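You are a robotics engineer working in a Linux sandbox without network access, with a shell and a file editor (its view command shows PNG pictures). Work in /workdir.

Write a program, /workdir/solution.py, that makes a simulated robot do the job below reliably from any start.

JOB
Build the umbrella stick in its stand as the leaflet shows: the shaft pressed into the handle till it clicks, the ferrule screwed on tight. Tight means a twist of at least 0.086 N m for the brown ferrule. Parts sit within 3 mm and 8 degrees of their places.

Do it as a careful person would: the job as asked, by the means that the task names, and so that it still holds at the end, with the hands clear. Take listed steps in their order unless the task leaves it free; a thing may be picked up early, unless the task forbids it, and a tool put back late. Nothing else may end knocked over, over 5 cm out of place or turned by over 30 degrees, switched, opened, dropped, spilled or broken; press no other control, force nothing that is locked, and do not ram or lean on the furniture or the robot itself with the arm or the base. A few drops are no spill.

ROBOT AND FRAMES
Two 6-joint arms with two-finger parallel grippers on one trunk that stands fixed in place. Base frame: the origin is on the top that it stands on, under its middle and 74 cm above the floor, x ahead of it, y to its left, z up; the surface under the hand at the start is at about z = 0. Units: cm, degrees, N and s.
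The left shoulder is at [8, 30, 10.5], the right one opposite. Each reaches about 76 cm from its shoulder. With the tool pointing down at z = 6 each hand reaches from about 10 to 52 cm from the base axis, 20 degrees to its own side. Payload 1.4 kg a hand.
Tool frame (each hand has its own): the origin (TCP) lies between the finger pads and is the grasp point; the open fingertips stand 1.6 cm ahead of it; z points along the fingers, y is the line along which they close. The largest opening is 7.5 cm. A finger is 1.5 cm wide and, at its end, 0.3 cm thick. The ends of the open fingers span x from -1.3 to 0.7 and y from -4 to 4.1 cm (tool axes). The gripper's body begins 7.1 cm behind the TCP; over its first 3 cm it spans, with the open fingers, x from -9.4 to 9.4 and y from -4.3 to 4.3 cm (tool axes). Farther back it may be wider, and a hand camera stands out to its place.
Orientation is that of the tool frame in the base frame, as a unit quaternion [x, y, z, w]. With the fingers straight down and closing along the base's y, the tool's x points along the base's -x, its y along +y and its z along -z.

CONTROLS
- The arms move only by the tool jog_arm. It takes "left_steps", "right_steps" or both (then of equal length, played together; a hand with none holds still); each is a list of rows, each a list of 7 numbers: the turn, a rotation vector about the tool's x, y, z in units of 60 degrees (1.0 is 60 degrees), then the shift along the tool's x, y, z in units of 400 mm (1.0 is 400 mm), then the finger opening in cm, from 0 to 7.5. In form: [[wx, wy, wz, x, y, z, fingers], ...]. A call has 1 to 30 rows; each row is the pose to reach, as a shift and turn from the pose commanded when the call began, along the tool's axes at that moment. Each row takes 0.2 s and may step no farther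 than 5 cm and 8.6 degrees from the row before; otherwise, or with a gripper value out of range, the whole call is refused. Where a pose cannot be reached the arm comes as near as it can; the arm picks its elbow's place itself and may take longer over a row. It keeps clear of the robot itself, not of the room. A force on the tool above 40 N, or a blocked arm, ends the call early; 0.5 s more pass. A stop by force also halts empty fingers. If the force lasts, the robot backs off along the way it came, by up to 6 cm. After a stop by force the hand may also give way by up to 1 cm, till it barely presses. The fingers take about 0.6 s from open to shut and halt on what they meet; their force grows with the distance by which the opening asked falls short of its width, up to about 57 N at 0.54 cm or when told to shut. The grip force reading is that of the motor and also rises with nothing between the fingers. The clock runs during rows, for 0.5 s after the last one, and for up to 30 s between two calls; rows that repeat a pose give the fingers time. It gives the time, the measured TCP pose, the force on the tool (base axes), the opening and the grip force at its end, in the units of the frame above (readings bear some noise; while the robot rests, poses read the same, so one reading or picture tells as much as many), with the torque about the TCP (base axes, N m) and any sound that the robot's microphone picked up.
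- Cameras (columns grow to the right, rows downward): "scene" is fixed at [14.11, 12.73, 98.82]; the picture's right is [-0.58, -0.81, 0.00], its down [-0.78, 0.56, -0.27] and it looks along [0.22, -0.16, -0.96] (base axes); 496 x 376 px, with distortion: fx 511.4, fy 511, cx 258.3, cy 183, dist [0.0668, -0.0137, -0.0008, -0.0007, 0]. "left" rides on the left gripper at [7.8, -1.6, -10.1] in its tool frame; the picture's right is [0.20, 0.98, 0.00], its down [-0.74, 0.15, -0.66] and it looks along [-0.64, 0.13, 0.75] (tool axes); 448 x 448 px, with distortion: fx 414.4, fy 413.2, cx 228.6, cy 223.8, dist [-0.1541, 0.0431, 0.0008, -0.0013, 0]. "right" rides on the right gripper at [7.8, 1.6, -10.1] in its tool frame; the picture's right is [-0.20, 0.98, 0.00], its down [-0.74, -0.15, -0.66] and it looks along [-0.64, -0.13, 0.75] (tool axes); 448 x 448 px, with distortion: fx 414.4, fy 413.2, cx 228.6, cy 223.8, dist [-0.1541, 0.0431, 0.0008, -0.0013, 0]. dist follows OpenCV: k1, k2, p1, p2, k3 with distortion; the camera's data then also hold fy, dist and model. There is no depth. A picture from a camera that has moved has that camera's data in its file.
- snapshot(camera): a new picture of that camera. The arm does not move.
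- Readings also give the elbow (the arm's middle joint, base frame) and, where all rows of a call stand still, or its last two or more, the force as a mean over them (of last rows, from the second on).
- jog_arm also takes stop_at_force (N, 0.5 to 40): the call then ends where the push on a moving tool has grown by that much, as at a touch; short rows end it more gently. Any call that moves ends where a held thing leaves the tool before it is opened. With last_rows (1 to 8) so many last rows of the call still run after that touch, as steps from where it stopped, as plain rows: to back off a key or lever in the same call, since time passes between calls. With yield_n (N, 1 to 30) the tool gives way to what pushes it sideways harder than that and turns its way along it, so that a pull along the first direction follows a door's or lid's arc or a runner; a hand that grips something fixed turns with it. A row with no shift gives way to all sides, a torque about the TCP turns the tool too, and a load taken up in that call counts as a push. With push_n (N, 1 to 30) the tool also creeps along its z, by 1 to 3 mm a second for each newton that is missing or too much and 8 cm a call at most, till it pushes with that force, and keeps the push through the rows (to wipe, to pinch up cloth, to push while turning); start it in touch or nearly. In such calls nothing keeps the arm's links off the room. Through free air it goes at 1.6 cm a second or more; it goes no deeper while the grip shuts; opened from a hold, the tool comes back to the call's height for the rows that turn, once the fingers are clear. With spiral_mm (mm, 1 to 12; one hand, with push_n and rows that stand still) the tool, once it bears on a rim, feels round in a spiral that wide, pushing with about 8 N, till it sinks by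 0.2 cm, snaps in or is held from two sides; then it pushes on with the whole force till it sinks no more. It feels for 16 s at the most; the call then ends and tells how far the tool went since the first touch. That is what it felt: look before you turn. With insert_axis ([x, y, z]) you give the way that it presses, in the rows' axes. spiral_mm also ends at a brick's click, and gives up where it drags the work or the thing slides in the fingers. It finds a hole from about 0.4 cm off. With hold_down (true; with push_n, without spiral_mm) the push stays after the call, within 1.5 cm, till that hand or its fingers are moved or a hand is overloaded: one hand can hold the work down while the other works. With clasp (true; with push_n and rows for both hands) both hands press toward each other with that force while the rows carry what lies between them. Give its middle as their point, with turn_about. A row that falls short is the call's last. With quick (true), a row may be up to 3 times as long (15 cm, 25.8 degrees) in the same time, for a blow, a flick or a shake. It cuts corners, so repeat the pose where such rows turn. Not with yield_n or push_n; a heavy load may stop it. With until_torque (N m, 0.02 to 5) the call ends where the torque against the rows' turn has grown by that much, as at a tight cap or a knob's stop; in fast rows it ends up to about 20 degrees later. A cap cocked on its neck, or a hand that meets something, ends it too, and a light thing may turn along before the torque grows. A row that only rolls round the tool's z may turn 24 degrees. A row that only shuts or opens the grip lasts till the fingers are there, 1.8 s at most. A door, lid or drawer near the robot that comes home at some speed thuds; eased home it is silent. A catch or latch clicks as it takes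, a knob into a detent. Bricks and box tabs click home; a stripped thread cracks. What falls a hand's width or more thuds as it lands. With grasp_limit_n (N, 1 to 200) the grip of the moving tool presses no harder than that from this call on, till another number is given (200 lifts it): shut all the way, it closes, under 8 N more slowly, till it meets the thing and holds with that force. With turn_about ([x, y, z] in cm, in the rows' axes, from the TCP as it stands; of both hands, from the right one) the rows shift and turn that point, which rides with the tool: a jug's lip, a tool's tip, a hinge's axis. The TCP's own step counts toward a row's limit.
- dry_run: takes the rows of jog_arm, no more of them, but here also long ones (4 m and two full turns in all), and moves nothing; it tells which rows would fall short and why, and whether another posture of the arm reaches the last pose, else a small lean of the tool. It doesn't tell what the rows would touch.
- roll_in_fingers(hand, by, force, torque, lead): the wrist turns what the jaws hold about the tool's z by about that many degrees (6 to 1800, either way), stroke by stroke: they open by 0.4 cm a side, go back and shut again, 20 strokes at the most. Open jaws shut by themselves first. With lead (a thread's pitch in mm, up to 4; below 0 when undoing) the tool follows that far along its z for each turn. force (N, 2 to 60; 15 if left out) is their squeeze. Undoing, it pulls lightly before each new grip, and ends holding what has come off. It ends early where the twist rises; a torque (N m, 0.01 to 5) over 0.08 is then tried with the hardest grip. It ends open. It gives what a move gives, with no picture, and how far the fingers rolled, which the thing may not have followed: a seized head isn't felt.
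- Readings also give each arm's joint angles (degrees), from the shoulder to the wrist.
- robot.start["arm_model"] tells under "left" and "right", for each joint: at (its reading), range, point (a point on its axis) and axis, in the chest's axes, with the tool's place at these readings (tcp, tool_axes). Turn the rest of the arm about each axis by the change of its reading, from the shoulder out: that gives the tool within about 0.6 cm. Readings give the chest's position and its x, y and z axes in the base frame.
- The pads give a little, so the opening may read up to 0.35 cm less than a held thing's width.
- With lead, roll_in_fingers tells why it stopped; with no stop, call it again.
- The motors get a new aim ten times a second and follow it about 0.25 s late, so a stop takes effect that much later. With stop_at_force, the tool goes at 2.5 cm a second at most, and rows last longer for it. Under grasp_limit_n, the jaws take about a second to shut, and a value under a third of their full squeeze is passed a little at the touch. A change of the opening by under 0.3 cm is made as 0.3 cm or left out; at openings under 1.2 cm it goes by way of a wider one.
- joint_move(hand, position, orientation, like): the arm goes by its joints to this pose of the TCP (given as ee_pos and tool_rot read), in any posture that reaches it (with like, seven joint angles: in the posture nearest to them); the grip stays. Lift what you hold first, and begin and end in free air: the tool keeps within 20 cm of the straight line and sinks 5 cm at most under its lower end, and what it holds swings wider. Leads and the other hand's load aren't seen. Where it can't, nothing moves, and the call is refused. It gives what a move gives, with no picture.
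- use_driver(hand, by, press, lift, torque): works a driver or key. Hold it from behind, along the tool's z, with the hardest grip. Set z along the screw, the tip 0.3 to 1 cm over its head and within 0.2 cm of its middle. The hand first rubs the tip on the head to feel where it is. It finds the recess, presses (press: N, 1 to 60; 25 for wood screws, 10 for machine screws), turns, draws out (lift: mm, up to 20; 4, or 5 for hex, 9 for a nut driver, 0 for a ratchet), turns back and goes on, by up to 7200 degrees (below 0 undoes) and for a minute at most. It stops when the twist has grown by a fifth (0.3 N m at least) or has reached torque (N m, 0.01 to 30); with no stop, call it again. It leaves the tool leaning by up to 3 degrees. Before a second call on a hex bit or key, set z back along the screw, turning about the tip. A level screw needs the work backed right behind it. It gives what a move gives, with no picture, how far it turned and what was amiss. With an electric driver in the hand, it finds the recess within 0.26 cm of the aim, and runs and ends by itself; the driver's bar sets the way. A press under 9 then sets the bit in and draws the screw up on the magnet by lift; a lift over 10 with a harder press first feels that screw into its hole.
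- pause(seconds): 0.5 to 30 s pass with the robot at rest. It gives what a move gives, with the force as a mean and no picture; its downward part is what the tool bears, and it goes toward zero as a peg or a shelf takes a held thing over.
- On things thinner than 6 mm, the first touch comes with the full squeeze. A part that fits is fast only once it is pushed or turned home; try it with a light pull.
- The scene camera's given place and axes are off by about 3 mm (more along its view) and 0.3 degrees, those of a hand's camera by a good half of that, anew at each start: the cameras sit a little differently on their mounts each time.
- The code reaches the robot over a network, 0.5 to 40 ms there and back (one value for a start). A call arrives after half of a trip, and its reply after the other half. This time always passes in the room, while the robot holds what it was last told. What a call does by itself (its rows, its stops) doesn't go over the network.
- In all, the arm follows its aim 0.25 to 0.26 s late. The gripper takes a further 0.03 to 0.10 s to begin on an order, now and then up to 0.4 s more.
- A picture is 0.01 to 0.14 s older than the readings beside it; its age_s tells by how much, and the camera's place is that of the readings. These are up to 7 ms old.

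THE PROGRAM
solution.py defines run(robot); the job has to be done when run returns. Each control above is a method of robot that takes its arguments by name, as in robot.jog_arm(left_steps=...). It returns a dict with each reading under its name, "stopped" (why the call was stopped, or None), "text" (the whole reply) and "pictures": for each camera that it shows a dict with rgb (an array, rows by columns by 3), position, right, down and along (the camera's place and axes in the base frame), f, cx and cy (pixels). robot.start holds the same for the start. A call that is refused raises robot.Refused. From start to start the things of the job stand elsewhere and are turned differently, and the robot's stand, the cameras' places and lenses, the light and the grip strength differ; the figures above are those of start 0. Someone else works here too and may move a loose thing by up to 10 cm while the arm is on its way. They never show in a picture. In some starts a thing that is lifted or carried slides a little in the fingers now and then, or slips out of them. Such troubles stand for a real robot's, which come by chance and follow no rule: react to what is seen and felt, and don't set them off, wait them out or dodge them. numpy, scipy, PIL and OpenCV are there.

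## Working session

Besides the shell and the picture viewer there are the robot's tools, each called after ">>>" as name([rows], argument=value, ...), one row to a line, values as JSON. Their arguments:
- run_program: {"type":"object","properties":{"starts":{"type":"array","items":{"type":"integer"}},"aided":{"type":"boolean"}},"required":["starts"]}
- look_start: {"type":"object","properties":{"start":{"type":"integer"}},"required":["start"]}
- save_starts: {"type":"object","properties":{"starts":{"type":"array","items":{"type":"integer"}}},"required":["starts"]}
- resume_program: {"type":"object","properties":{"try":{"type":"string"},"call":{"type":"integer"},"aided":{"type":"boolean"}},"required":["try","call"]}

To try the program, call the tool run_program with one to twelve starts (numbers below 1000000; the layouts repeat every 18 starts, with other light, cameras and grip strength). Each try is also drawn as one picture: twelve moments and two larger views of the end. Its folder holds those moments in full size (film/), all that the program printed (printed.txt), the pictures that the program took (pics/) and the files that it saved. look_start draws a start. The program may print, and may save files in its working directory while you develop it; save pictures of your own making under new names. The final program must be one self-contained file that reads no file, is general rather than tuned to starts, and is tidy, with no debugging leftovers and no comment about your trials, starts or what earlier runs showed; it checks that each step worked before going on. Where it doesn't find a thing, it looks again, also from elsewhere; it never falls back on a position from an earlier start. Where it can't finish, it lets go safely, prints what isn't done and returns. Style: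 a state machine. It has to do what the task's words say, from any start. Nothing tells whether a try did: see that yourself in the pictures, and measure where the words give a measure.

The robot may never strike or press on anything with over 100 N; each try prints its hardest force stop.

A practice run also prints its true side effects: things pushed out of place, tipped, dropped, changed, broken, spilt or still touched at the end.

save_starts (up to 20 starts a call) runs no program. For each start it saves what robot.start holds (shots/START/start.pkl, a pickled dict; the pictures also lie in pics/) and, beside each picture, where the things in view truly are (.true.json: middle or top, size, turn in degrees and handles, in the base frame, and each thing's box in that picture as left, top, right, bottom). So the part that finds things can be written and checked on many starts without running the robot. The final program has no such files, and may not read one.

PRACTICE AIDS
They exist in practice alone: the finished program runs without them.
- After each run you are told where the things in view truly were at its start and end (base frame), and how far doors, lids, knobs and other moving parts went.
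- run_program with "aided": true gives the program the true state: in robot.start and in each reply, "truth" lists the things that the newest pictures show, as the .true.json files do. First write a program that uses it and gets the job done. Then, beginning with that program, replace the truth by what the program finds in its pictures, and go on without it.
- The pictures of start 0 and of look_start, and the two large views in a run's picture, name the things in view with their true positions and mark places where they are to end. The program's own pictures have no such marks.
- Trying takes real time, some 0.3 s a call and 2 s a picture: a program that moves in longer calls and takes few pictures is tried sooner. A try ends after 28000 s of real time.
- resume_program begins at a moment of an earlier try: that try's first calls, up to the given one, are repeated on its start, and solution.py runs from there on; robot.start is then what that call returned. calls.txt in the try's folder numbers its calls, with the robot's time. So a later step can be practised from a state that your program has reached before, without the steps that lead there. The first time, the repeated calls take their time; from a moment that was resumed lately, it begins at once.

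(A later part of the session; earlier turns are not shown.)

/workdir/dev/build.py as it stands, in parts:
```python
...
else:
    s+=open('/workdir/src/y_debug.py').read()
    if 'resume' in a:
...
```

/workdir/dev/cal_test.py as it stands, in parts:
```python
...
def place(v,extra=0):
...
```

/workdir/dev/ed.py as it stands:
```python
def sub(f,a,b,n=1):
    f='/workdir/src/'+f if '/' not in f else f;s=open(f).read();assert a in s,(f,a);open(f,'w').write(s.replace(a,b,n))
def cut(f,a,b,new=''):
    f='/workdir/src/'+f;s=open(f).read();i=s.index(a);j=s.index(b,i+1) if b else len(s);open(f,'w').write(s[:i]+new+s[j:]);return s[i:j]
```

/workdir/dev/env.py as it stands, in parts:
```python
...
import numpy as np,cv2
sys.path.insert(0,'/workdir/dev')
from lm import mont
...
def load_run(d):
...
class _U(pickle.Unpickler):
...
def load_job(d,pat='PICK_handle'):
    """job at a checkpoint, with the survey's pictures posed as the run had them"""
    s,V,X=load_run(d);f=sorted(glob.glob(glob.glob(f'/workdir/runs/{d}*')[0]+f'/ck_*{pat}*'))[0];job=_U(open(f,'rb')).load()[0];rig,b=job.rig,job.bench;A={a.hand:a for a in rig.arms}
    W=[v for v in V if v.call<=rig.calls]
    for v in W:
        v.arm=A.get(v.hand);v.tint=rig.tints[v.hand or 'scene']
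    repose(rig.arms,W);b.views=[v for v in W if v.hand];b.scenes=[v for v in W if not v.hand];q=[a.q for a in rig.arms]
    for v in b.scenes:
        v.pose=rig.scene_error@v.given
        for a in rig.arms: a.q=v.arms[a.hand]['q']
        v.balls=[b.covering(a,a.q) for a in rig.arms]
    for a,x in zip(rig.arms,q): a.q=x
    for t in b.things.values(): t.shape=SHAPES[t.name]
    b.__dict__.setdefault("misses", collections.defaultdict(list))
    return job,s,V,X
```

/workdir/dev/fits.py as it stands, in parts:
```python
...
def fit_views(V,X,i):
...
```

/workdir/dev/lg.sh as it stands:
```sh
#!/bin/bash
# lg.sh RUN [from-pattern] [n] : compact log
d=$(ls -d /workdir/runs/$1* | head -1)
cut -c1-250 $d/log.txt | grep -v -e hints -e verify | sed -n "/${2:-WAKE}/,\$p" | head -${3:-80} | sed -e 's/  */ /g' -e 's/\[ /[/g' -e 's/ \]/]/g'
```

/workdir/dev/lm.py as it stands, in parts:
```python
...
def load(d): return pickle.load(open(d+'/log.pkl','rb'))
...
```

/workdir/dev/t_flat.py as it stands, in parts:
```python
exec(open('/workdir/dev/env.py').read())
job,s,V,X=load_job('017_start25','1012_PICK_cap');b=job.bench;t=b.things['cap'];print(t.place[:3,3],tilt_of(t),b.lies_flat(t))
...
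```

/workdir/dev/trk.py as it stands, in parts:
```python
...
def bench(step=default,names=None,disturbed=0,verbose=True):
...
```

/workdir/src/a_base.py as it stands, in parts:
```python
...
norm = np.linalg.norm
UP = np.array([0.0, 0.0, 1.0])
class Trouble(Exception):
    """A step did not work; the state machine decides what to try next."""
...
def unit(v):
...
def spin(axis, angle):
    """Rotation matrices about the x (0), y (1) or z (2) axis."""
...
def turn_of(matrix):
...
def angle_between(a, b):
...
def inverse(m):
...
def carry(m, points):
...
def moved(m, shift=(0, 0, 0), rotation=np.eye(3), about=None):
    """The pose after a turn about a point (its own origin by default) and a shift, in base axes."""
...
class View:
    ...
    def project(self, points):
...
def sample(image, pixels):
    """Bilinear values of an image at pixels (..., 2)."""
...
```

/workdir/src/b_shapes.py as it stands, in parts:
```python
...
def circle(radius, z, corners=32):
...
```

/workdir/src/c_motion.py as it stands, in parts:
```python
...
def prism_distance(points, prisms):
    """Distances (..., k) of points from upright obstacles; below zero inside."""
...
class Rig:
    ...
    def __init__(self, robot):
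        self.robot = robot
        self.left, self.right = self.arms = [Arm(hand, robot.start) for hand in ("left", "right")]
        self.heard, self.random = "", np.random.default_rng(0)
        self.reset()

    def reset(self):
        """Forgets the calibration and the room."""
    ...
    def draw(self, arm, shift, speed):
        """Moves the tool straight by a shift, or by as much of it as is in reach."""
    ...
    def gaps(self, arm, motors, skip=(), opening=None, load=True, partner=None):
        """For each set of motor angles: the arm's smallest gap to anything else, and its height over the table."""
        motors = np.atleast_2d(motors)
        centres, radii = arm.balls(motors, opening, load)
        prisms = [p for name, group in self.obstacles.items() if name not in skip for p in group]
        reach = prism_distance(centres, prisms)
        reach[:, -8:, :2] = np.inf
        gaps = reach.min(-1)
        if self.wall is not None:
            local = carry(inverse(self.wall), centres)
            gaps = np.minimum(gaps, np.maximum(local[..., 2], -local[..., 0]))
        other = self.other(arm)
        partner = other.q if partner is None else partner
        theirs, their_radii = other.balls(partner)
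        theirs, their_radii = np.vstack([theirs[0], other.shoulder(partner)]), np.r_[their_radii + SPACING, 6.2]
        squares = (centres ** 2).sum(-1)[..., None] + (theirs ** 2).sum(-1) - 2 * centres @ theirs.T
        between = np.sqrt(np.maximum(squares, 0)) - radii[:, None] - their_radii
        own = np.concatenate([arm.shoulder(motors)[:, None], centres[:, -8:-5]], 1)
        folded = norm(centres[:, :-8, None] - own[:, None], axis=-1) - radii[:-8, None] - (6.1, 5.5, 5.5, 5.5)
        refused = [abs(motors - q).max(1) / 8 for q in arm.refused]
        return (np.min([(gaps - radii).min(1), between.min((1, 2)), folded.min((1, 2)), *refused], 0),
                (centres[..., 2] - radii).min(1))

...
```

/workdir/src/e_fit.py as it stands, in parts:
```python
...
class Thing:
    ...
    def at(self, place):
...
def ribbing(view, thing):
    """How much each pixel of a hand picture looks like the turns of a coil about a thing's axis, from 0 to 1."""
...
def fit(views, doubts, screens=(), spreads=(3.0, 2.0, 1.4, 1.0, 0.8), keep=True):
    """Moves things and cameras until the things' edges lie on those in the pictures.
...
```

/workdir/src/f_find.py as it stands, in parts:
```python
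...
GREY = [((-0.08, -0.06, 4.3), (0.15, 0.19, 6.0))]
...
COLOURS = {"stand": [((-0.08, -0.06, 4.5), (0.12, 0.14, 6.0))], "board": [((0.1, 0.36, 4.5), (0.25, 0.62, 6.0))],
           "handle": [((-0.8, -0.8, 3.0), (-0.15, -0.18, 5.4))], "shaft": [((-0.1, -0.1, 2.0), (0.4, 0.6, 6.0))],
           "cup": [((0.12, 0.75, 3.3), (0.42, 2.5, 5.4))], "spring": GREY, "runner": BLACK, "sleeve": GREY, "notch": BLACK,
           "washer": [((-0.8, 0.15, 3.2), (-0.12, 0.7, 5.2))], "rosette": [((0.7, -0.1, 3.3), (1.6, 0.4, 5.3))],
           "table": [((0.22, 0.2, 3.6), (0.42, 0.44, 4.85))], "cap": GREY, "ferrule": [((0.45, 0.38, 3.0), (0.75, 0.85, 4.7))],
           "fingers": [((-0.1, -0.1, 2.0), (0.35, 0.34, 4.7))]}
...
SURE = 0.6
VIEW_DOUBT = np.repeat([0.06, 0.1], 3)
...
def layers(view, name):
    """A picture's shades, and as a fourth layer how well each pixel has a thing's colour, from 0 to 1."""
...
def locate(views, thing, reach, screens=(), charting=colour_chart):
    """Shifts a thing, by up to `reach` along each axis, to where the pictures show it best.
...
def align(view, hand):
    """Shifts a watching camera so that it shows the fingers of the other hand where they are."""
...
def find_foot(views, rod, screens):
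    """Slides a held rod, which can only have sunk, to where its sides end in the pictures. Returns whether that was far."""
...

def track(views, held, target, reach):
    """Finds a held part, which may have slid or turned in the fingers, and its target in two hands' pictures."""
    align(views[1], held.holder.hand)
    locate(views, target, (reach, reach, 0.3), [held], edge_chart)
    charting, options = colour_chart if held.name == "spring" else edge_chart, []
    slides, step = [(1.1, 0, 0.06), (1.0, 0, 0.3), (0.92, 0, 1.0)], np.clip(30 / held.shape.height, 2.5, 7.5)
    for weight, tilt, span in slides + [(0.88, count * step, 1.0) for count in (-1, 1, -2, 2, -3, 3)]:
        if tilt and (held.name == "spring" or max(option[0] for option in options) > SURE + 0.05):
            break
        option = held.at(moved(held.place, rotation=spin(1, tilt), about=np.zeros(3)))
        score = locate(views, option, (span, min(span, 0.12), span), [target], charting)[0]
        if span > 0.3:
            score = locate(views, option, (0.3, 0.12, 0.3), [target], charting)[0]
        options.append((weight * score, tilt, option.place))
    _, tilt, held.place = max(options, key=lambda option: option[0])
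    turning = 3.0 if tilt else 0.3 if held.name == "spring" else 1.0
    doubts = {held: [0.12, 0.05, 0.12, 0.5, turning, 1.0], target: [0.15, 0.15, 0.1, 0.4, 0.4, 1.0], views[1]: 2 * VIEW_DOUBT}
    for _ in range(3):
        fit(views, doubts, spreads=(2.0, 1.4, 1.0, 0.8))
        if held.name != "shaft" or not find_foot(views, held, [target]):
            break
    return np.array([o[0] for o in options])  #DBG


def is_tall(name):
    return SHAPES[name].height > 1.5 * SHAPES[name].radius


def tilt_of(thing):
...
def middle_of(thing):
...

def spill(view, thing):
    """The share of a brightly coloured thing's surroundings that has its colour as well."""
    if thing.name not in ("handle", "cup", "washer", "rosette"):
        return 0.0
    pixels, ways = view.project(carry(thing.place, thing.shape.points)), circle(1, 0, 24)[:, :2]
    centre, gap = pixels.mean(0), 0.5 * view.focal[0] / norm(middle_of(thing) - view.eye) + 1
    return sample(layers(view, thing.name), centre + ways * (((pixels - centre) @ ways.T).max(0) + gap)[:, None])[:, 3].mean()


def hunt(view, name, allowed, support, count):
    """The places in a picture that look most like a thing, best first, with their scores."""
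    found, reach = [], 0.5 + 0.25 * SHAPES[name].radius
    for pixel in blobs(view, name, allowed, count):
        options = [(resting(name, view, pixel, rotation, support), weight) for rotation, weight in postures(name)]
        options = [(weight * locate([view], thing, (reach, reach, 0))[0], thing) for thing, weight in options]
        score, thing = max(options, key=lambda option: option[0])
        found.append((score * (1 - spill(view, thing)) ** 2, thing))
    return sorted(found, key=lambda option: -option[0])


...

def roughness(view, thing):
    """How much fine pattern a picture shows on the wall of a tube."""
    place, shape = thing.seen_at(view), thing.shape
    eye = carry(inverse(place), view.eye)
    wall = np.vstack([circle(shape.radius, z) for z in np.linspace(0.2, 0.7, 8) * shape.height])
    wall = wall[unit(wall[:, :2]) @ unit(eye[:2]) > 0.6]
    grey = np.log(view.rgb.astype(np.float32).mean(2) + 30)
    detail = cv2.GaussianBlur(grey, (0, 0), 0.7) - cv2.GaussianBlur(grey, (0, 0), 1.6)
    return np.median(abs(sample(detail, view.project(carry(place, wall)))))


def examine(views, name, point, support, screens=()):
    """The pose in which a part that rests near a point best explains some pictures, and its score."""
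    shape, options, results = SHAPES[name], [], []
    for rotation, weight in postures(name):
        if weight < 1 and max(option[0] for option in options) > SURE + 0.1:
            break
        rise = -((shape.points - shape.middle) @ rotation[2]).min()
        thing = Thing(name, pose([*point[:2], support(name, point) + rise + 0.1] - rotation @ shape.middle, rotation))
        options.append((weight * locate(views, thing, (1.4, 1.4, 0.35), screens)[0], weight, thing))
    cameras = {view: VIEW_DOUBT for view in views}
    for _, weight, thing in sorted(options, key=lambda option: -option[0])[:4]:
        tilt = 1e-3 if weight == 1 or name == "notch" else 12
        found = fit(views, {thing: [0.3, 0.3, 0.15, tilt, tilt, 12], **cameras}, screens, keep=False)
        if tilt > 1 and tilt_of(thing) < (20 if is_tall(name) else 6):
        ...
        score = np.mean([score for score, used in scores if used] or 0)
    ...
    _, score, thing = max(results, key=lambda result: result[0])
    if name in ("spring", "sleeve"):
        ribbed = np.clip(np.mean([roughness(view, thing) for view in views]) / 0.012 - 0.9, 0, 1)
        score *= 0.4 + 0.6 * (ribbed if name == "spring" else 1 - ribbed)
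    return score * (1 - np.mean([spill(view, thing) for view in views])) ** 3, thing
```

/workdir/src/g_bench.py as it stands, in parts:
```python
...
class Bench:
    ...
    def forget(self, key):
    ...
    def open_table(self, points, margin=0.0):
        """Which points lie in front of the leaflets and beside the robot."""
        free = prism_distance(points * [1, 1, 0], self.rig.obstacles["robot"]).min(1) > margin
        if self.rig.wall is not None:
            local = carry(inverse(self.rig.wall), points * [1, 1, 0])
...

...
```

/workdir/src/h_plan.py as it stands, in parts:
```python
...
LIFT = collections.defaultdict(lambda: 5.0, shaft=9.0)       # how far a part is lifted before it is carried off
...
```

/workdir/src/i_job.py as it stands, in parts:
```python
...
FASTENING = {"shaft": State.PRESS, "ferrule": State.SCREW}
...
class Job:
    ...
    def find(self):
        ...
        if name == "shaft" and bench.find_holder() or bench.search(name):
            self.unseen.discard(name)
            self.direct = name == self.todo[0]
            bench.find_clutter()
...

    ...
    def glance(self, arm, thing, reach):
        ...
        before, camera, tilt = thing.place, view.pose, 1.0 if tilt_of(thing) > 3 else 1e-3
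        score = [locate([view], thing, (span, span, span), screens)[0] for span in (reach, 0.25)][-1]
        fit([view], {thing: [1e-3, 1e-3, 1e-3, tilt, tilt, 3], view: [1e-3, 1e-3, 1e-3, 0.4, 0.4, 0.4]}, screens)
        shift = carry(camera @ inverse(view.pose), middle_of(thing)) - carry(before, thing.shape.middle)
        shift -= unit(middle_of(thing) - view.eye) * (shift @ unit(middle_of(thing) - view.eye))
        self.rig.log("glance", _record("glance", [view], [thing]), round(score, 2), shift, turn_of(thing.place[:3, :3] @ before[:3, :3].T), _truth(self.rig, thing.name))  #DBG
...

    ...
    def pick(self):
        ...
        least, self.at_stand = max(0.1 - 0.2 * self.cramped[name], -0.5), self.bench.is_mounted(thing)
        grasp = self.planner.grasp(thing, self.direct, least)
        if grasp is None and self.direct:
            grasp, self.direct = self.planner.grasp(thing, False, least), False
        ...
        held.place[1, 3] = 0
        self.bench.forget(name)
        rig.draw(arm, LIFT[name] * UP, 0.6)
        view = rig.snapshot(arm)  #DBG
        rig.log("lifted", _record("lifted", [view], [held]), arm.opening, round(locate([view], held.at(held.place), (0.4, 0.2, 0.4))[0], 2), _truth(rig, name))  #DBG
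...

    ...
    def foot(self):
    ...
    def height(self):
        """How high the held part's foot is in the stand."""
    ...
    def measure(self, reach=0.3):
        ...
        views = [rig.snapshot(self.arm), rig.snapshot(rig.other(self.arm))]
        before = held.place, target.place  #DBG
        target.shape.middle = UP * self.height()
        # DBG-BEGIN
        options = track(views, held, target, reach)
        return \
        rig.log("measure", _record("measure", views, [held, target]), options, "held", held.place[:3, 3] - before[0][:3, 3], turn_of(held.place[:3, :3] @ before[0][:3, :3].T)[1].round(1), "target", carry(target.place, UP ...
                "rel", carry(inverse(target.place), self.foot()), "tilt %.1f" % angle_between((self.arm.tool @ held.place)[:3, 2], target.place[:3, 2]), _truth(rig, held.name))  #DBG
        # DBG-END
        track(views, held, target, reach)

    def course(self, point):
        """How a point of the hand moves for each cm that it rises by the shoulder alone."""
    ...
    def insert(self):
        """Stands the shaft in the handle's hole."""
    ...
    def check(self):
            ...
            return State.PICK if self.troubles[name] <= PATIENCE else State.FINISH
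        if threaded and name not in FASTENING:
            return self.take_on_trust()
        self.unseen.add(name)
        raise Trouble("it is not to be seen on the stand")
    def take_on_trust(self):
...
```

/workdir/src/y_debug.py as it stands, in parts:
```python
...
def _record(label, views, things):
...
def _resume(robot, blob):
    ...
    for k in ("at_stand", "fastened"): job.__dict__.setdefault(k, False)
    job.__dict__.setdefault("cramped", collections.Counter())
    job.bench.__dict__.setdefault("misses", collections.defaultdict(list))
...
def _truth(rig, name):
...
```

```bash
cd /workdir; cat > /tmp/e1.py <<'E'
import sys;sys.path.insert(0,'/workdir/dev')
from ed import *
# spring or sleeve
cut('f_find.py','def roughness(view, thing):','def examine(','''def right_wall(views, thing):
    """From 0.4 to 1: how well the wall of the spring or the sleeve, which are alike in outline, is ribbed or smooth."""
    if thing.name not in ("spring", "sleeve"):
        return 1.0
    wall, ribs = np.vstack([circle(thing.shape.radius, z) for z in np.linspace(0.1, 0.9, 20) * thing.shape.height]), []
    for view in views:
        facing = wall[unit(wall[:, :2]) @ unit(carry(inverse(thing.place), view.eye)[:2]) > 0.6]
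        ribs.append(sample(ribbing(view, thing), view.project(carry(thing.place, facing))).mean())
    return np.interp(np.mean(ribs), [0.1, 0.22], [0.4, 1] if thing.name == "spring" else [1, 0.4])


''')
sub('f_find.py','''    if name in ("spring", "sleeve"):
        ribbed = np.clip(np.mean([roughness(view, thing) for view in views]) / 0.012 - 0.9, 0, 1)
        score *= 0.4 + 0.6 * (ribbed if name == "spring" else 1 - ribbed)
    return score * (1''','''    return score * right_wall(views, thing) * (1''')
cut('f_find.py','def spill(view, thing):','def hunt(','''def spill(view, thing):
    """The share of a thing's surroundings that has its colour as well; told for bright things and toppled grey ones."""
    toppled = COLOURS[thing.name] is GREY and tilt_of(thing) > 20
    if not toppled and thing.name not in ("handle", "cup", "washer", "rosette"):
        return 0.0
    pixels, ways = view.project(carry(thing.place, thing.shape.points)), circle(1, 0, 24)[:, :2]
    centre, gap = pixels.mean(0), 0.5 * view.focal[0] / norm(middle_of(thing) - view.eye) + 1
    around = centre + ways * (((pixels - centre) @ ways.T).max(0) + gap)[:, None]
    return max(0.0, sample(layers(view, thing.name), around)[:, 3].mean() - 0.12 * toppled)


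''')
sub('i_job.py','''        score = [locate([view], thing, (span, span, span), screens)[0] for span in (reach, 0.25)][-1]
''','''        score = [locate([view], thing, (span, span, span), screens)[0] for span in (reach, 0.25)][-1]
        self.rig.log("wall", right_wall([view], thing)) if thing.name in ("spring", "sleeve") else None  #DBG
        score *= right_wall([view], thing) ** 2
''')
# tracking
cut('f_find.py','def track(views, held, target, reach):','def is_tall(','''def track(views, held, target, reach):
    """Finds a held part, which may have slid or turned in the fingers, and its target in two hands' pictures.

    Returns how clearly they show the part.
    """
    align(views[1], held.holder.hand)
    locate(views, target, (reach, reach, 0.3), [held], edge_chart)
    charting, options = colour_chart if held.name == "spring" else edge_chart, []
    slides, step = [(1.1, 0, 0.06), (1.0, 0, 0.3), (0.92, 0, 1.0)], np.clip(30 / held.shape.height, 2.5, 7.5)
    for weight, tilt, span in slides + [(0.88, count * step, 1.0) for count in (-1, 1, -2, 2, -3, 3)]:
        if tilt and (held.name == "spring" or max(option[0] for option in options) > SURE + 0.05):
            break
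        option = held.at(moved(held.place, rotation=spin(1, tilt), about=np.zeros(3)))
        score = locate(views, option, (span, min(span, 0.12), span), [target], charting)[0]
        if span > 0.3:
            score = locate(views, option, (0.3, 0.12, 0.3), [target], charting)[0]
        options.append((weight * score, tilt, option.place))
    score, tilt, held.place = max(options, key=lambda option: option[0])
    turning = 3.0 if tilt else 0.3 if held.name == "spring" else 1.0
    doubts = {held: [0.12, 0.05, 0.12, 0.5, turning, 1.0], target: [0.15, 0.15, 0.1, 0.4, 0.4, 1.0], views[1]: 2 * VIEW_DOUBT}
    for _ in range(3):
        fit(views, doubts, spreads=(2.0, 1.4, 1.0, 0.8))
        if not (held.name == "shaft" and find_foot(views, held, [target]) or find_anew(views, target, [held])):
            break
    return score


''')
sub('f_find.py','def track(views','''def find_anew(views, thing, screens):
    """Moves a thing that fits some picture badly to a clearly better place nearby. Returns whether there is one."""
    scores = [locate([view], thing.at(thing.place), (0.05, 0.05, 0.05), screens, edge_chart) for view in views]
    scores, other = [score for score, used in scores if used] or [1.0], thing.at(thing.place)
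    if min(scores) < 0.5 and locate(views, other, (0.9, 0.9, 0.3), screens, edge_chart)[0] > np.mean(scores) + 0.06:
        thing.place = other.place
        return True
    return False


def track(views''')
cut('i_job.py','''        before = held.place, target.place  #DBG''','''    def course(''','''        before = held.place, target.place  #DBG
        target.shape.middle = UP * self.height()
        score = track(views, held, target, reach)
        rig.log("measure", _record("measure", views, [held, target]), round(score, 2), "held", held.place[:3, 3] - before[0][:3, 3], turn_of(held.place[:3, :3] @ before[0][:3, :3].T)[1].round(1), "target", carry(target.place, UP * self.height()) - carry(before[1], UP * self.height()), (target.place[:2, 2] * 57.3).round(1),  #DBG
                "rel", carry(inverse(target.place), self.foot()), "tilt %.1f" % angle_between((self.arm.tool @ held.place)[:3, 2], target.place[:3, 2]), _truth(rig, held.name))  #DBG
        if score < 0.12:
            raise Trouble("it is not to be seen in the fingers")
        if norm((target.place - self.bench.things["stand"].place) @ [*target.shape.middle, 1]) > 2.2:
            raise Trouble("the cameras lost sight of the stick")

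''')
E
python /tmp/e1.py; cat > /tmp/dr2.py <<'E'
import pickle,numpy as np,collections,glob,sys
sys.path.insert(0,'/workdir/dev')
from env import *
from env import _U
D=pickle.load(open('/tmp/drift.pkl','rb'));S={}
for run in {r[0] for r in D}:
    S[run]=_U(open(sorted(glob.glob(f'/workdir/runs/{run}/ck_*NEXT*'))[0],'rb')).load()[0].bench.things['stand'].place
G=collections.defaultdict(float)
for r in D: G[r[0],r[2]]=max(G[r[0],r[2]],norm((r[6]-S[r[0]])@[0,0,r[5],1]))
print([(k[0][9:],k[1],round(float(v),2)) for k,v in sorted(G.items(),key=lambda x:-x[1])[:16]],np.percentile(list(G.values()),[50,90]))
E
OMP_NUM_THREADS=1 python /tmp/dr2.py
```

```text
[('362', 'runner', 4.77), ('354', 'spring', 2.43), ('348', 'spring', 1.44), ('358', 'spring', 0.95), ('363', 'notch', 0.9), ('355', 'notch', 0.84), ('350', 'washer', 0.83), ('341', 'notch', 0.78), ('345', 'notch', 0.77), ('353', 'notch', 0.74), ('344', 'washer', 0.69), ('361', 'washer', 0.69), ('357', 'washer', 0.66), ('360', 'notch', 0.66), ('351', 'spring', 0.65), ('363', 'washer', 0.64)] [0.29 0.58]
```

```bash
cd /workdir; python - <<'E'
import sys;sys.path.insert(0,'/workdir/dev')
from ed import *
sub('i_job.py','@ [*target.shape.middle, 1]) > 2.2','@ [*target.shape.middle, 1]) > 1.6')
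E
cat > /tmp/an.py <<'E'
import sys;sys.path.insert(0,'/workdir/dev')
from fits import *
from multiprocessing import Pool
D=pickle.load(open('/tmp/drift.pkl','rb'))
def one(run):
    s,V,X=load_run(run);out=[]
    for r in D:
        if r[0]==run and min([x for x in r[7] if x>0] or [1])<.52:
            lab,vs,(held,target)=fit_views(V,X,r[1]);target.shape.middle=UP*r[5];p=target.place
            if find_anew(vs,target,[held]): out.append((run[9:],r[1],r[2],np.round(r[7],2),(target.place-p)[:3,3].round(2)))
    return out
for o in Pool(2).imap(one,sorted({r[0] for r in D})):
    for x in o[:5]: print(*x)
E
OMP_NUM_THREADS=1 timeout 570 python /tmp/an.py | head -40
```

```text
354 37 spring [0.54 0.43] [0.37 0.37 0.13]
354 38 spring [0.47 0.3 ] [0.7  0.7  0.17]
354 39 spring [0.53 0.27] [0.74 0.65 0.17]
354 40 spring [0.55 0.3 ] [ 0.74  0.65 -0.04]
354 41 spring [0.61 0.32] [ 0.74  0.65 -0.3 ]
362 47 runner [0.79 0.3 ] [-0.53  0.37  0.  ]
362 48 runner [0.79 0.2 ] [-0.9   0.57  0.21]
362 49 runner [0.74 0.31] [-0.49  0.33  0.13]
362 61 runner [0.43 0.33] [ 0.2  -0.08  0.3 ]
362 64 runner [0.34 0.4 ] [ 0.78  0.45 -0.04]
```

```bash
cd /workdir; cat > /tmp/e2.py <<'E'
import sys;sys.path.insert(0,'/workdir/dev')
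from ed import *
sub('i_job.py','''        if threaded and name not in FASTENING:
            return self.take_on_trust()
''','')
sub('i_job.py','''            self.unseen.discard(name)
''','')
sub('i_job.py','''        self.bench.forget(name)
        rig.draw(arm, LIFT''','''        self.bench.forget(name)
        self.unseen.discard(name)
        rig.draw(arm, LIFT''')
sub('i_job.py','''        grasp = self.planner.grasp(thing, self.direct, least)
''','''        rig.leeway = min(0.6 * self.cramped[name], 1.8)
        grasp = self.planner.grasp(thing, self.direct, least)
''')
sub('c_motion.py','''        reach[:, -8:, :2] = np.inf
''','''        reach[..., :2] += self.leeway
        reach[:, -8:, :2] = np.inf
''')
sub('c_motion.py','''        self.reset()

''','''        self.leeway = 0.0       # how far a hand may enter the wide berth that the arms' base plates are given
        self.reset()

''')
sub('g_bench.py','''        free = prism_distance(points * [1, 1, 0], self.rig.obstacles["robot"]).min(1) > margin
''','''        free = (prism_distance(points * [1, 1, 0], self.rig.obstacles["robot"]) + [1.5, 1.5, 0, 0, 0]).min(1) > margin
''')
sub('y_debug.py','''    job.__dict__.setdefault("cramped"''','''    job.rig.__dict__.setdefault("leeway", 0.0)
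    job.__dict__.setdefault("cramped"''')
sub('/workdir/dev/env.py','''    b.__dict__.setdefault("misses"''','''    rig.__dict__.setdefault("leeway", 0.0)
    b.__dict__.setdefault("misses"''')
E
python /tmp/e2.py; python dev/build.py resume 031_start352 0402_FIND stop PICK washer; grep -n "^40[0-3]\b" runs/031_start352/calls.txt | cut -c1-150; head -3 runs/031_start352/calls.txt | cut -c1-150
```

```text
031_start352 ck_0402_FIND_notch.pkl
400:400 626.8 s snapshot
401:401 628.0 s jog_arm
402:402 631.4 s jog_arm
403:403 637.7 s jog_arm
1 0.1 s snapshot
2 4.6 s jog_arm
3 5.3 s joint_move
```

>>> resume_program(try="031_start352", call=402, aided=true)

```text
start 352: the program ran to its end; ended at 1032 s after 178 calls; force stops 0; side effects: none; picture: runs/032_start352/film.png
truly, at the start (base frame, cm): square blue handle middle [44.1, -0.1, 2.8], turned -101.0 degrees; yellow tip cup middle [28.5, 9.0, 0.9], turned -2.0 degrees; buffer spring middle [23.1, 6.1, 1.3], turned -90.0 degrees; slim runner middle [49.8, -3.5, 2.2], turned 135.0 degrees; white stop sleeve middle [30.1, -4.2, 1.1], turned 124.0 degrees; top notch middle [10.2, 13.4, 0.7], turned 154.0 degrees; green felt washer middle [36.1, -8.0, 2.1], turned -89.0 degrees; red rosette middle [29.8, 22.9, 2.1], turned -80.0 degrees; silver top cap middle [23.2, -14.3, 2.3], turned -89.0 degrees; short shaft middle [42.6, 25.1, 9.7], turned -80.0 degrees; brown ferrule middle [42.9, 4.6, 1.9], turned 40.0 degrees; red upper shell middle [40.8, -31.0, 1.8], turned -90.0 degrees; teal upper shell middle [40.8, -25.5, 1.8], turned -90.0 degrees; yellow upper shell middle [40.8, -36.5, 1.8], turned -90.0 degrees; shell board middle [35.0, -31.0, 0.5], turned -90.0 degrees; teal lower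 shell middle [29.6, -31.0, 1.7], turned -90.0 degrees
truly, at the end (base frame, cm): square blue handle middle [35.0, 4.5, 3.6], turned -91.0 degrees; yellow tip cup middle [35.0, 4.5, 7.3], turned 14.0 degrees; buffer spring middle [35.0, 4.5, 8.0], turned -104.0 degrees; slim runner middle [35.0, 4.5, 11.5], turned 150.0 degrees; white stop sleeve middle [35.0, 4.5, 14.8], turned 143.0 degrees; top notch middle [35.0, 4.5, 18.0], turned -84.0 degrees; green felt washer middle [36.1, -8.0, 2.1], turned -89.0 degrees; red rosette middle [29.8, 22.9, 2.1], turned -80.0 degrees; silver top cap middle [23.2, -14.3, 2.3], turned -89.0 degrees; short shaft middle [35.0, 4.5, 12.6], turned -89.0 degrees; brown ferrule middle [42.9, 4.6, 1.9], turned 40.0 degrees; red lower shell middle [29.6, -36.5, 1.7], turned -90.0 degrees; peg board middle [36.7, 21.0, 2.0], turned -80.0 degrees; teal lower shell middle [29.6, -31.0, 1.7], turned -90.0 degrees; yellow upper shell middle [40.8, -36.5, 1.8], turned -90.0 degrees; shell board middle [35.0, -31.0, 0.5], turned -90.0 degrees
Notch: no hand can get at it.
Notch: a move ended early: stopped in row 14 (left hand): the held thing left the tool; the commanded pose is now the measured one.
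Notch: it slipped out of the fingers.
```

```bash
cd /workdir; bash dev/lg.sh 032_start352 "FIND" 60 | grep -v "REPLY None" | cut -c1-200
```

```text
[402 631s] == FIND notch
[404 638s] fixture board 1 0.93 [28.83 -11.08 0.] 3 1
[404 638s] fixture board 2 0.89 [35.72 21.41 0.] 9 1
[446 748s] == PICK notch
[446 748s] TROUBLE no hand can get at it 
[446 748s] == RECOVER notch
[449 760s] == FIND notch
[451 762s] fixture board 1 0.92 [28.83 -11.08 0.] 3 1
[451 762s] fixture board 2 0.88 [35.72 21.41 0.] 9 1
[495 874s] == PICK notch
[495 874s] grasp left False 4.06 lean -28 world -28 az -76 open 4.1 [6.41 18.82 0.2]
[499 888s] glance 0 0.28 [0.04 0.18 0.01] [0. -0. -1.34] <7.6 18.9 0.7 t0 y154>
[501 890s] glance 1 0.28 [-0.06 -0.02 -0.01] [-0. 0. -2.05] <7.6 18.9 0.7 t0 y154>
[504 895s] gripped 2.27 12.9
[505 898s] REPLY stopped in row 14 (left hand): the held thing left the tool; the commanded pose is now the measured one ['stopped in row 14 (left hand): the held thing left the tool; the commanded po
[506 899s] TROUBLE a move ended early: stopped in row 14 (left hand): the held thing left the tool; the commanded pose is now the measured one 
[506 899s] == RECOVER notch
[506 899s] TROUBLE it slipped out of the fingers 
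[506 899s] == RECOVER notch
[508 903s] == FIND notch
[510 909s] fixture board 1 0.92 [28.83 -11.08 0.] 3 1
[510 909s] fixture board 2 0.89 [35.72 21.41 0.] 9 1
[519 941s] == PICK notch
[519 941s] grasp right True 7.5 lean 38 world 38 az 99 open 4.1 [7.91 13.51 -0.1]
[525 957s] glance 2 0.64 [0.09 0.02 0.02] [-0. -0. -0.09] <9.2 13.6 0.7 t180 y-34>
[528 961s] glance 3 0.54 [-0.04 0.07 0.15] [0. 0. -0.28] <9.2 13.6 0.7 t180 y-34>
[534 968s] gripped 2.31 12.6
[536 972s] lifted 4 2.31 0.47 <9.0 13.3 5.0 t179 y-34>
[536 972s] == THREAD notch
[540 980s] measure 5 0.48 held [-0.09 0.04 0.05] -2.4 target [-0.05 0.01 -0.02] [-0.1 -0.1] rel [0.01 0.29 23.57] tilt 2.7 <35.1 4.9 24.2 t180 y-82>
[543 982s] measure 6 0.49 held [0.12 -0. 0.27] 1.3 target [-0.11 -0.06 0.04] [-0.2 0.] rel [-0.23 0.32 21.38] tilt 1.3 <34.7 4.9 22.3 t177 y-81>
[543 982s] settle 0 6.1
[551 988s] measure 7 0.55 held [-0.04 0.03 0.11] 1.4 target [-0.01 0.17 0.01] [-0.1 0.1] rel [-0.02 -0.1 21.62] tilt 1.6 <35.0 4.4 22.6 t178 y-82>
[552 991s] sank 1.14 dq [-0.04 1.15 0.31 -0.25 -0.11 -0.09] [-0.1 0.5 1.]
[554 991s] measure 8 0.55 held [0.01 0.01 -0.02] 0.5 target [0.08 0.03 0.] [-0. 0.4] rel [0.03 0.03 20.68] tilt 2.9 <35.1 4.6 21.7 t177 y-82>
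[554 991s] enter 0 depth 0.65 beside 0.04
[555 997s] lowered 19.63 for 18.89 [0.41 0.25]
[557 997s] measure 9 0.54 held [0.01 0.02 -0.04] -0.2 target [0.33 0.2 0.13] [0.2 0.7] rel [0.04 0.04 19.52] tilt 2.2 <35.3 4.8 20.6 t178 y-82>
[560 1004s] lowered 19.66 for 18.78 [0.24 0.41]
[562 1004s] measure 10 0.53 held [0.06 0.05 -0.11] 0.8 target [0.15 0.23 0.16] [0. 1.1] rel [-0.03 0.12 19.55] tilt 2.2 <35.1 5.0 20.6 t180 y-82>
[564 1009s] lowered 19.68 for 18.76 [0.27 0.46]
[566 1009s] measure 11 0.49 held [-0.07 -0.03 0.12] 0.5 target [0.33 0.43 0.13] [-0. 1.1] rel [0.03 0.12 19.51] tilt 2.5 <35.3 5.1 20.6 t179 y-81>
[568 1014s] lowered 19.63 for 18.66 [0.22 0.45]
[570 1014s] measure 12 0.55 held [0.08 0.01 -0.15] 0.0 target [0.09 0.2 0.12] [-0. 0.9] rel [0.02 0.13 19.57] tilt 2.9 <35.1 5.0 20.6 t179 y-81>
[575 1024s] == CHECK notch
[577 1024s] on stand 17.32 [0.4 0.42] 13 <35.0 4.5 18.0 t180 y-84> <35.0 4.5 3.6 t0 y-91>
[580 1032s] on stand 17.32 [0.5] 14 <35.0 4.5 18.0 t180 y-84> <35.0 4.5 3.6 t0 y-91>
[580 1032s] == NEXT notch
[580 1032s] == PICK washer
```

```bash
cd /workdir; OMP_NUM_THREADS=1 python dev/fits.py 032_start352 0 1 2 3 6 13 | head -3; grep -n -A22 "^SHAPES" src/b_shapes.py | cut -c1-200; for r in $(grep -l "left the tool" runs/0[23]*/log.txt); do echo $r; grep -B3 -m1 "REPLY.*left the tool" $r | cut -c1-170; done 2>/dev/null | tail -42
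```

```text
112:SHAPES = {
113-    "stand": Shape(block(4.2, 5.0, 0, 0.8),
114-                   np.array([oblong(h, h, z) for h, z in ((2.34, 0.8), (2.34, 3.25), (1.73, 3.25), (1.55, 2.95), (1.55, 0.8))])),
115-    "board": Shape(block(10, 6.25, 0, 0.9)),
116-    "holder": Shape(lathe((0, 0), (1.2, 0), (1.2, 3.0), (0, 3.0))),
117-    "handle": Shape(np.array([oblong(0, 0, 0, 0, 32), oblong(1.3, 1.3, 0, 0.65, 32), oblong(1.5, 1.5, 0.4, 0.75, 32),
118-                              oblong(1.5, 1.5, 5.0, 0.75, 32), oblong(1.35, 1.35, 5.6, 0.7, 32),
119-                              circle(0.42, 5.6), circle(0.42, 2.6), circle(0, 2.6)])),
120-    "shaft": Shape(lathe((0, 0), (0.385, 0), (0.385, 13.4), (0.29, 13.4), (0.29, 17.5), (0, 17.5), corners=24)),
121-    "cup": Shape(lathe((0.43, 0), (1.3, 0), (1.62, 0.36), (1.84, 0.68), (1.9, 0.9), (1.9, 1.8), (1.68, 1.8), (1.68, 1.0),
122-                       (1.2, 0.27), (0.43, 0.27))),
123-    "spring": Shape(lathe((0, 0), (0.6, 0), (0.6, 2.6), (0, 2.6))),
124-    "runner": Shape(lathe((0.44, 0), (0.68, 0), (0.68, 0.15), (0.54, 0.45), (0.54, 1.3), (0.685, 1.57),
125-                          *crown(1.11, 3.45, 3.67, 3.9, 4.23, 4.4), (0.44, 4.4))),
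126-    "sleeve": Shape(lathe((0.44, 0), (0.68, 0), (0.68, 2.2), (0.44, 2.2))),
127-    "notch": Shape(lathe((0.32, 0), (0.685, 0), *crown(1.17, 0.5, 0.71, 0.935, 1.2, 1.3), (0.32, 1.3))),
128-    "washer": Shape(lathe((0.33, 0), (1.4, 0), (1.4, 0.3), (0.33, 0.3))),
129-    "rosette": Shape(lathe((0.33, 0), (1.86, 0), (1.86, 0.3), (0.33, 0.3))),
130-    "cap": Shape(lathe((0.32, 0), (1.6, 0), (1.6, 0.36), (1.42, 0.58), (1.15, 0.71), (0.8, 0.8), (0.32, 0.84))),
131-    "ferrule": Shape(lathe((0, 0), (0.795, 0), (0.795, 1.8), (0.66, 2.8), (0.5, 3.6), (0.4, 3.8), (0, 3.8))),
132-}
runs/022_start79/log.txt
[78 173s] lifted 2 2.95 0.51 <34.9 15.6 7.3 t90 y165>
[78 173s] == SET_ASIDE handle
[78 173s] resting place [20.52 -2.38  1.5 ] [0.53 0.85 0.  ] 0.10352510668931593
[79 176s] REPLY stopped in row 5 (left hand): the held thing left the tool; the commanded pose is now the measured one ['stopped in row 5 (left hand): the held thing left
runs/028_start317/log.txt
[714 1116s] stroke 36 [0.19 0.23 0.19 0.22] 0.207 35.3 <30.1 -0.6 21.9 t0 y30> <30.1 -0.5 12.6 t0 y-104>
[723 1133s] stroke 36 [0.17 0.2  0.18 0.24] 0.198 34.9 <30.0 -0.5 21.9 t0 y24> <30.0 -0.5 12.6 t0 y-104>
[732 1150s] stroke 42 [0.17 0.26 0.24 0.23] 0.226 37.6 <30.0 -0.6 21.9 t0 y16> <30.0 -0.5 12.6 t0 y-104>
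[740 1168s] REPLY stopped in row 8 (right hand): the held thing left the tool; the commanded pose is now the measured one ['stopped in row 8 (right hand): the held thing 
runs/030_start350/log.txt
[559 870s] measure 105 [0.45 0.41 0.37 0.31 0.31 0.27 0.35 0.27 0.3 ] held [-0.03  0.05 -0.01] -0.9 target [-0.09 -0.07  0.05] [ 0.5 -0.1] rel [ 0.05  0.1  21.63] tilt 1.
[559 870s] settle 0 1.9
[563 872s] measure 106 [0.44 0.4  0.37 0.33 0.3  0.28 0.33 0.22 0.31] held [-0.01  0.04 -0.01] -0.3 target [ 0.08  0.   -0.05] [ 0.5 -0.1] rel [-0.16  0.15 21.84] tilt 1.
[564 874s] REPLY stopped in row 5 (left hand): the held thing left the tool; the commanded pose is now the measured one ['heard: thud', 'stopped in row 5 (left hand): the
runs/031_start354/log.txt
[420 821s] settle 8 3.9
[422 821s] measure 45 [0.04 0.03 0.03] held [0.07 0.03 0.07] 0.0 target [ 0.24  0.11 -0.11] [3.5 3.6] rel [-0.54 -0.33 21.49] tilt 0.8 <19.2 17.6 1.3 t0 y178>
[422 821s] settle 0 4.9
[426 826s] REPLY stopped in row 2 (right hand): the held thing left the tool; the commanded pose is now the measured one ['heard: thud', 'stopped in row 2 (right hand): t
runs/031_start362/log.txt
[843 1285s] stroke 36 [0.1  0.07 0.07 0.11] 0.088 32.7 <35.6 4.2 21.9 t2 y66> <35.3 4.3 12.6 t2 y-109>
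[852 1302s] stroke 36 [0.11 0.11 0.1  0.11] 0.11 32.5 <35.5 4.2 21.9 t2 y-23> <35.2 4.3 12.6 t2 y-110>
[861 1320s] stroke 36 [0.17 0.21 0.29 0.21] 0.222 32.1 <35.3 4.6 21.9 t1 y-70> <35.2 4.5 12.6 t1 y-114>
[869 1338s] REPLY stopped in row 8 (right hand): the held thing left the tool; the commanded pose is now the measured one ['stopped in row 8 (right hand): the held thing 
runs/032_start352/log.txt
[499 888s] glance 0 0.28 [0.04 0.18 0.01] [ 0.   -0.   -1.34] <7.6 18.9 0.7 t0 y154>
[501 890s] glance 1 0.28 [-0.06 -0.02 -0.01] [-0.    0.   -2.05] <7.6 18.9 0.7 t0 y154>
[504 895s] gripped 2.27 12.9
[505 898s] REPLY stopped in row 14 (left hand): the held thing left the tool; the commanded pose is now the measured one ['stopped in row 14 (left hand): the held thing l
```

View /workdir/v/a.png

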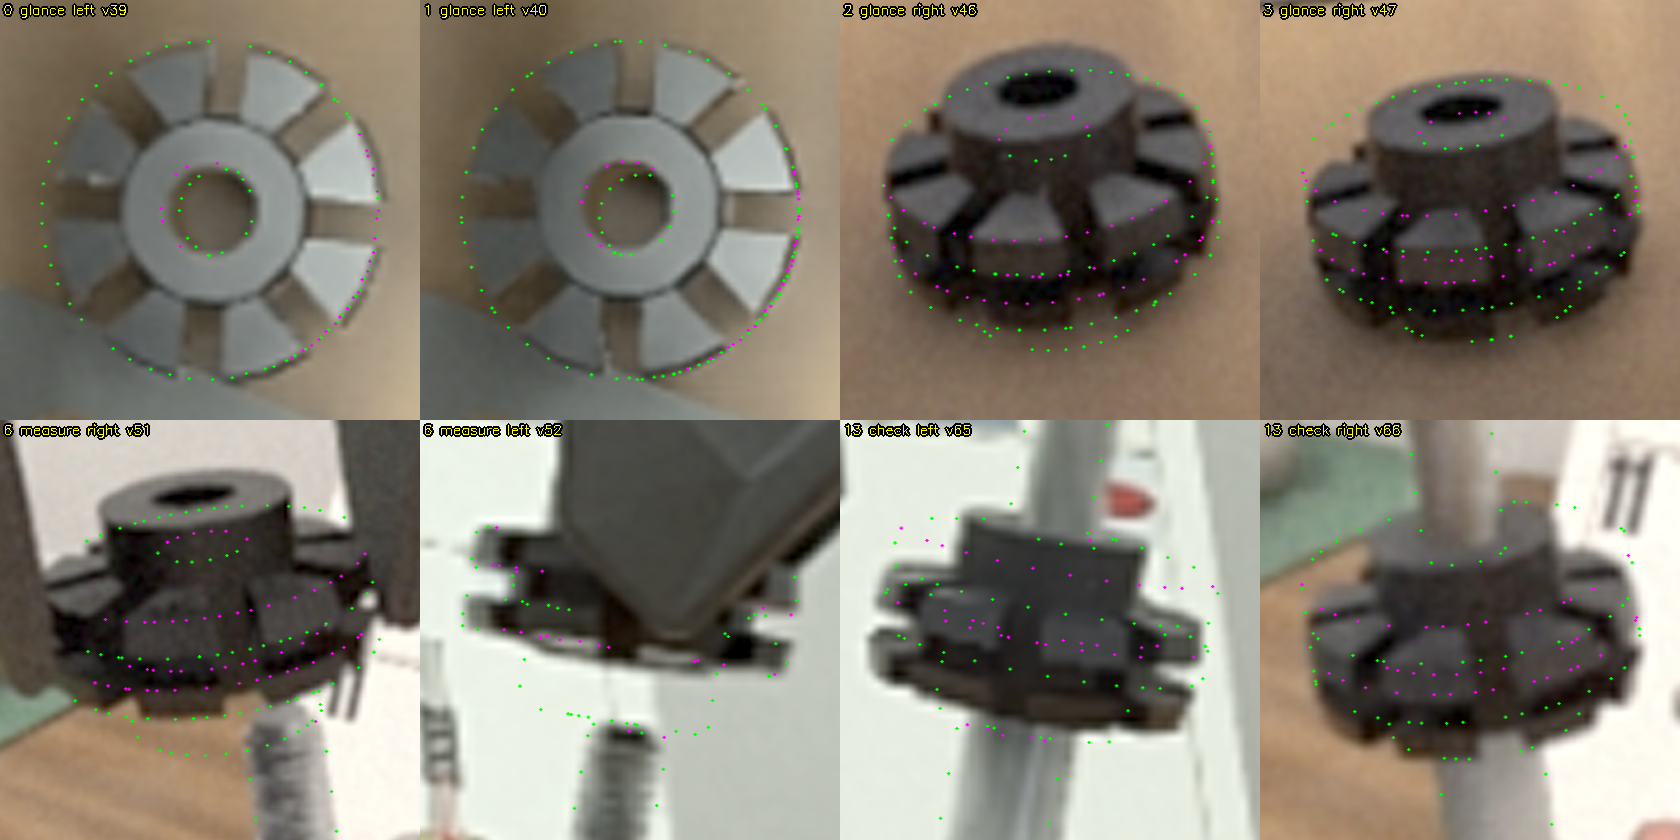

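```bash
cd /workdir; python dev/build.py
```

```text
(no output)
```

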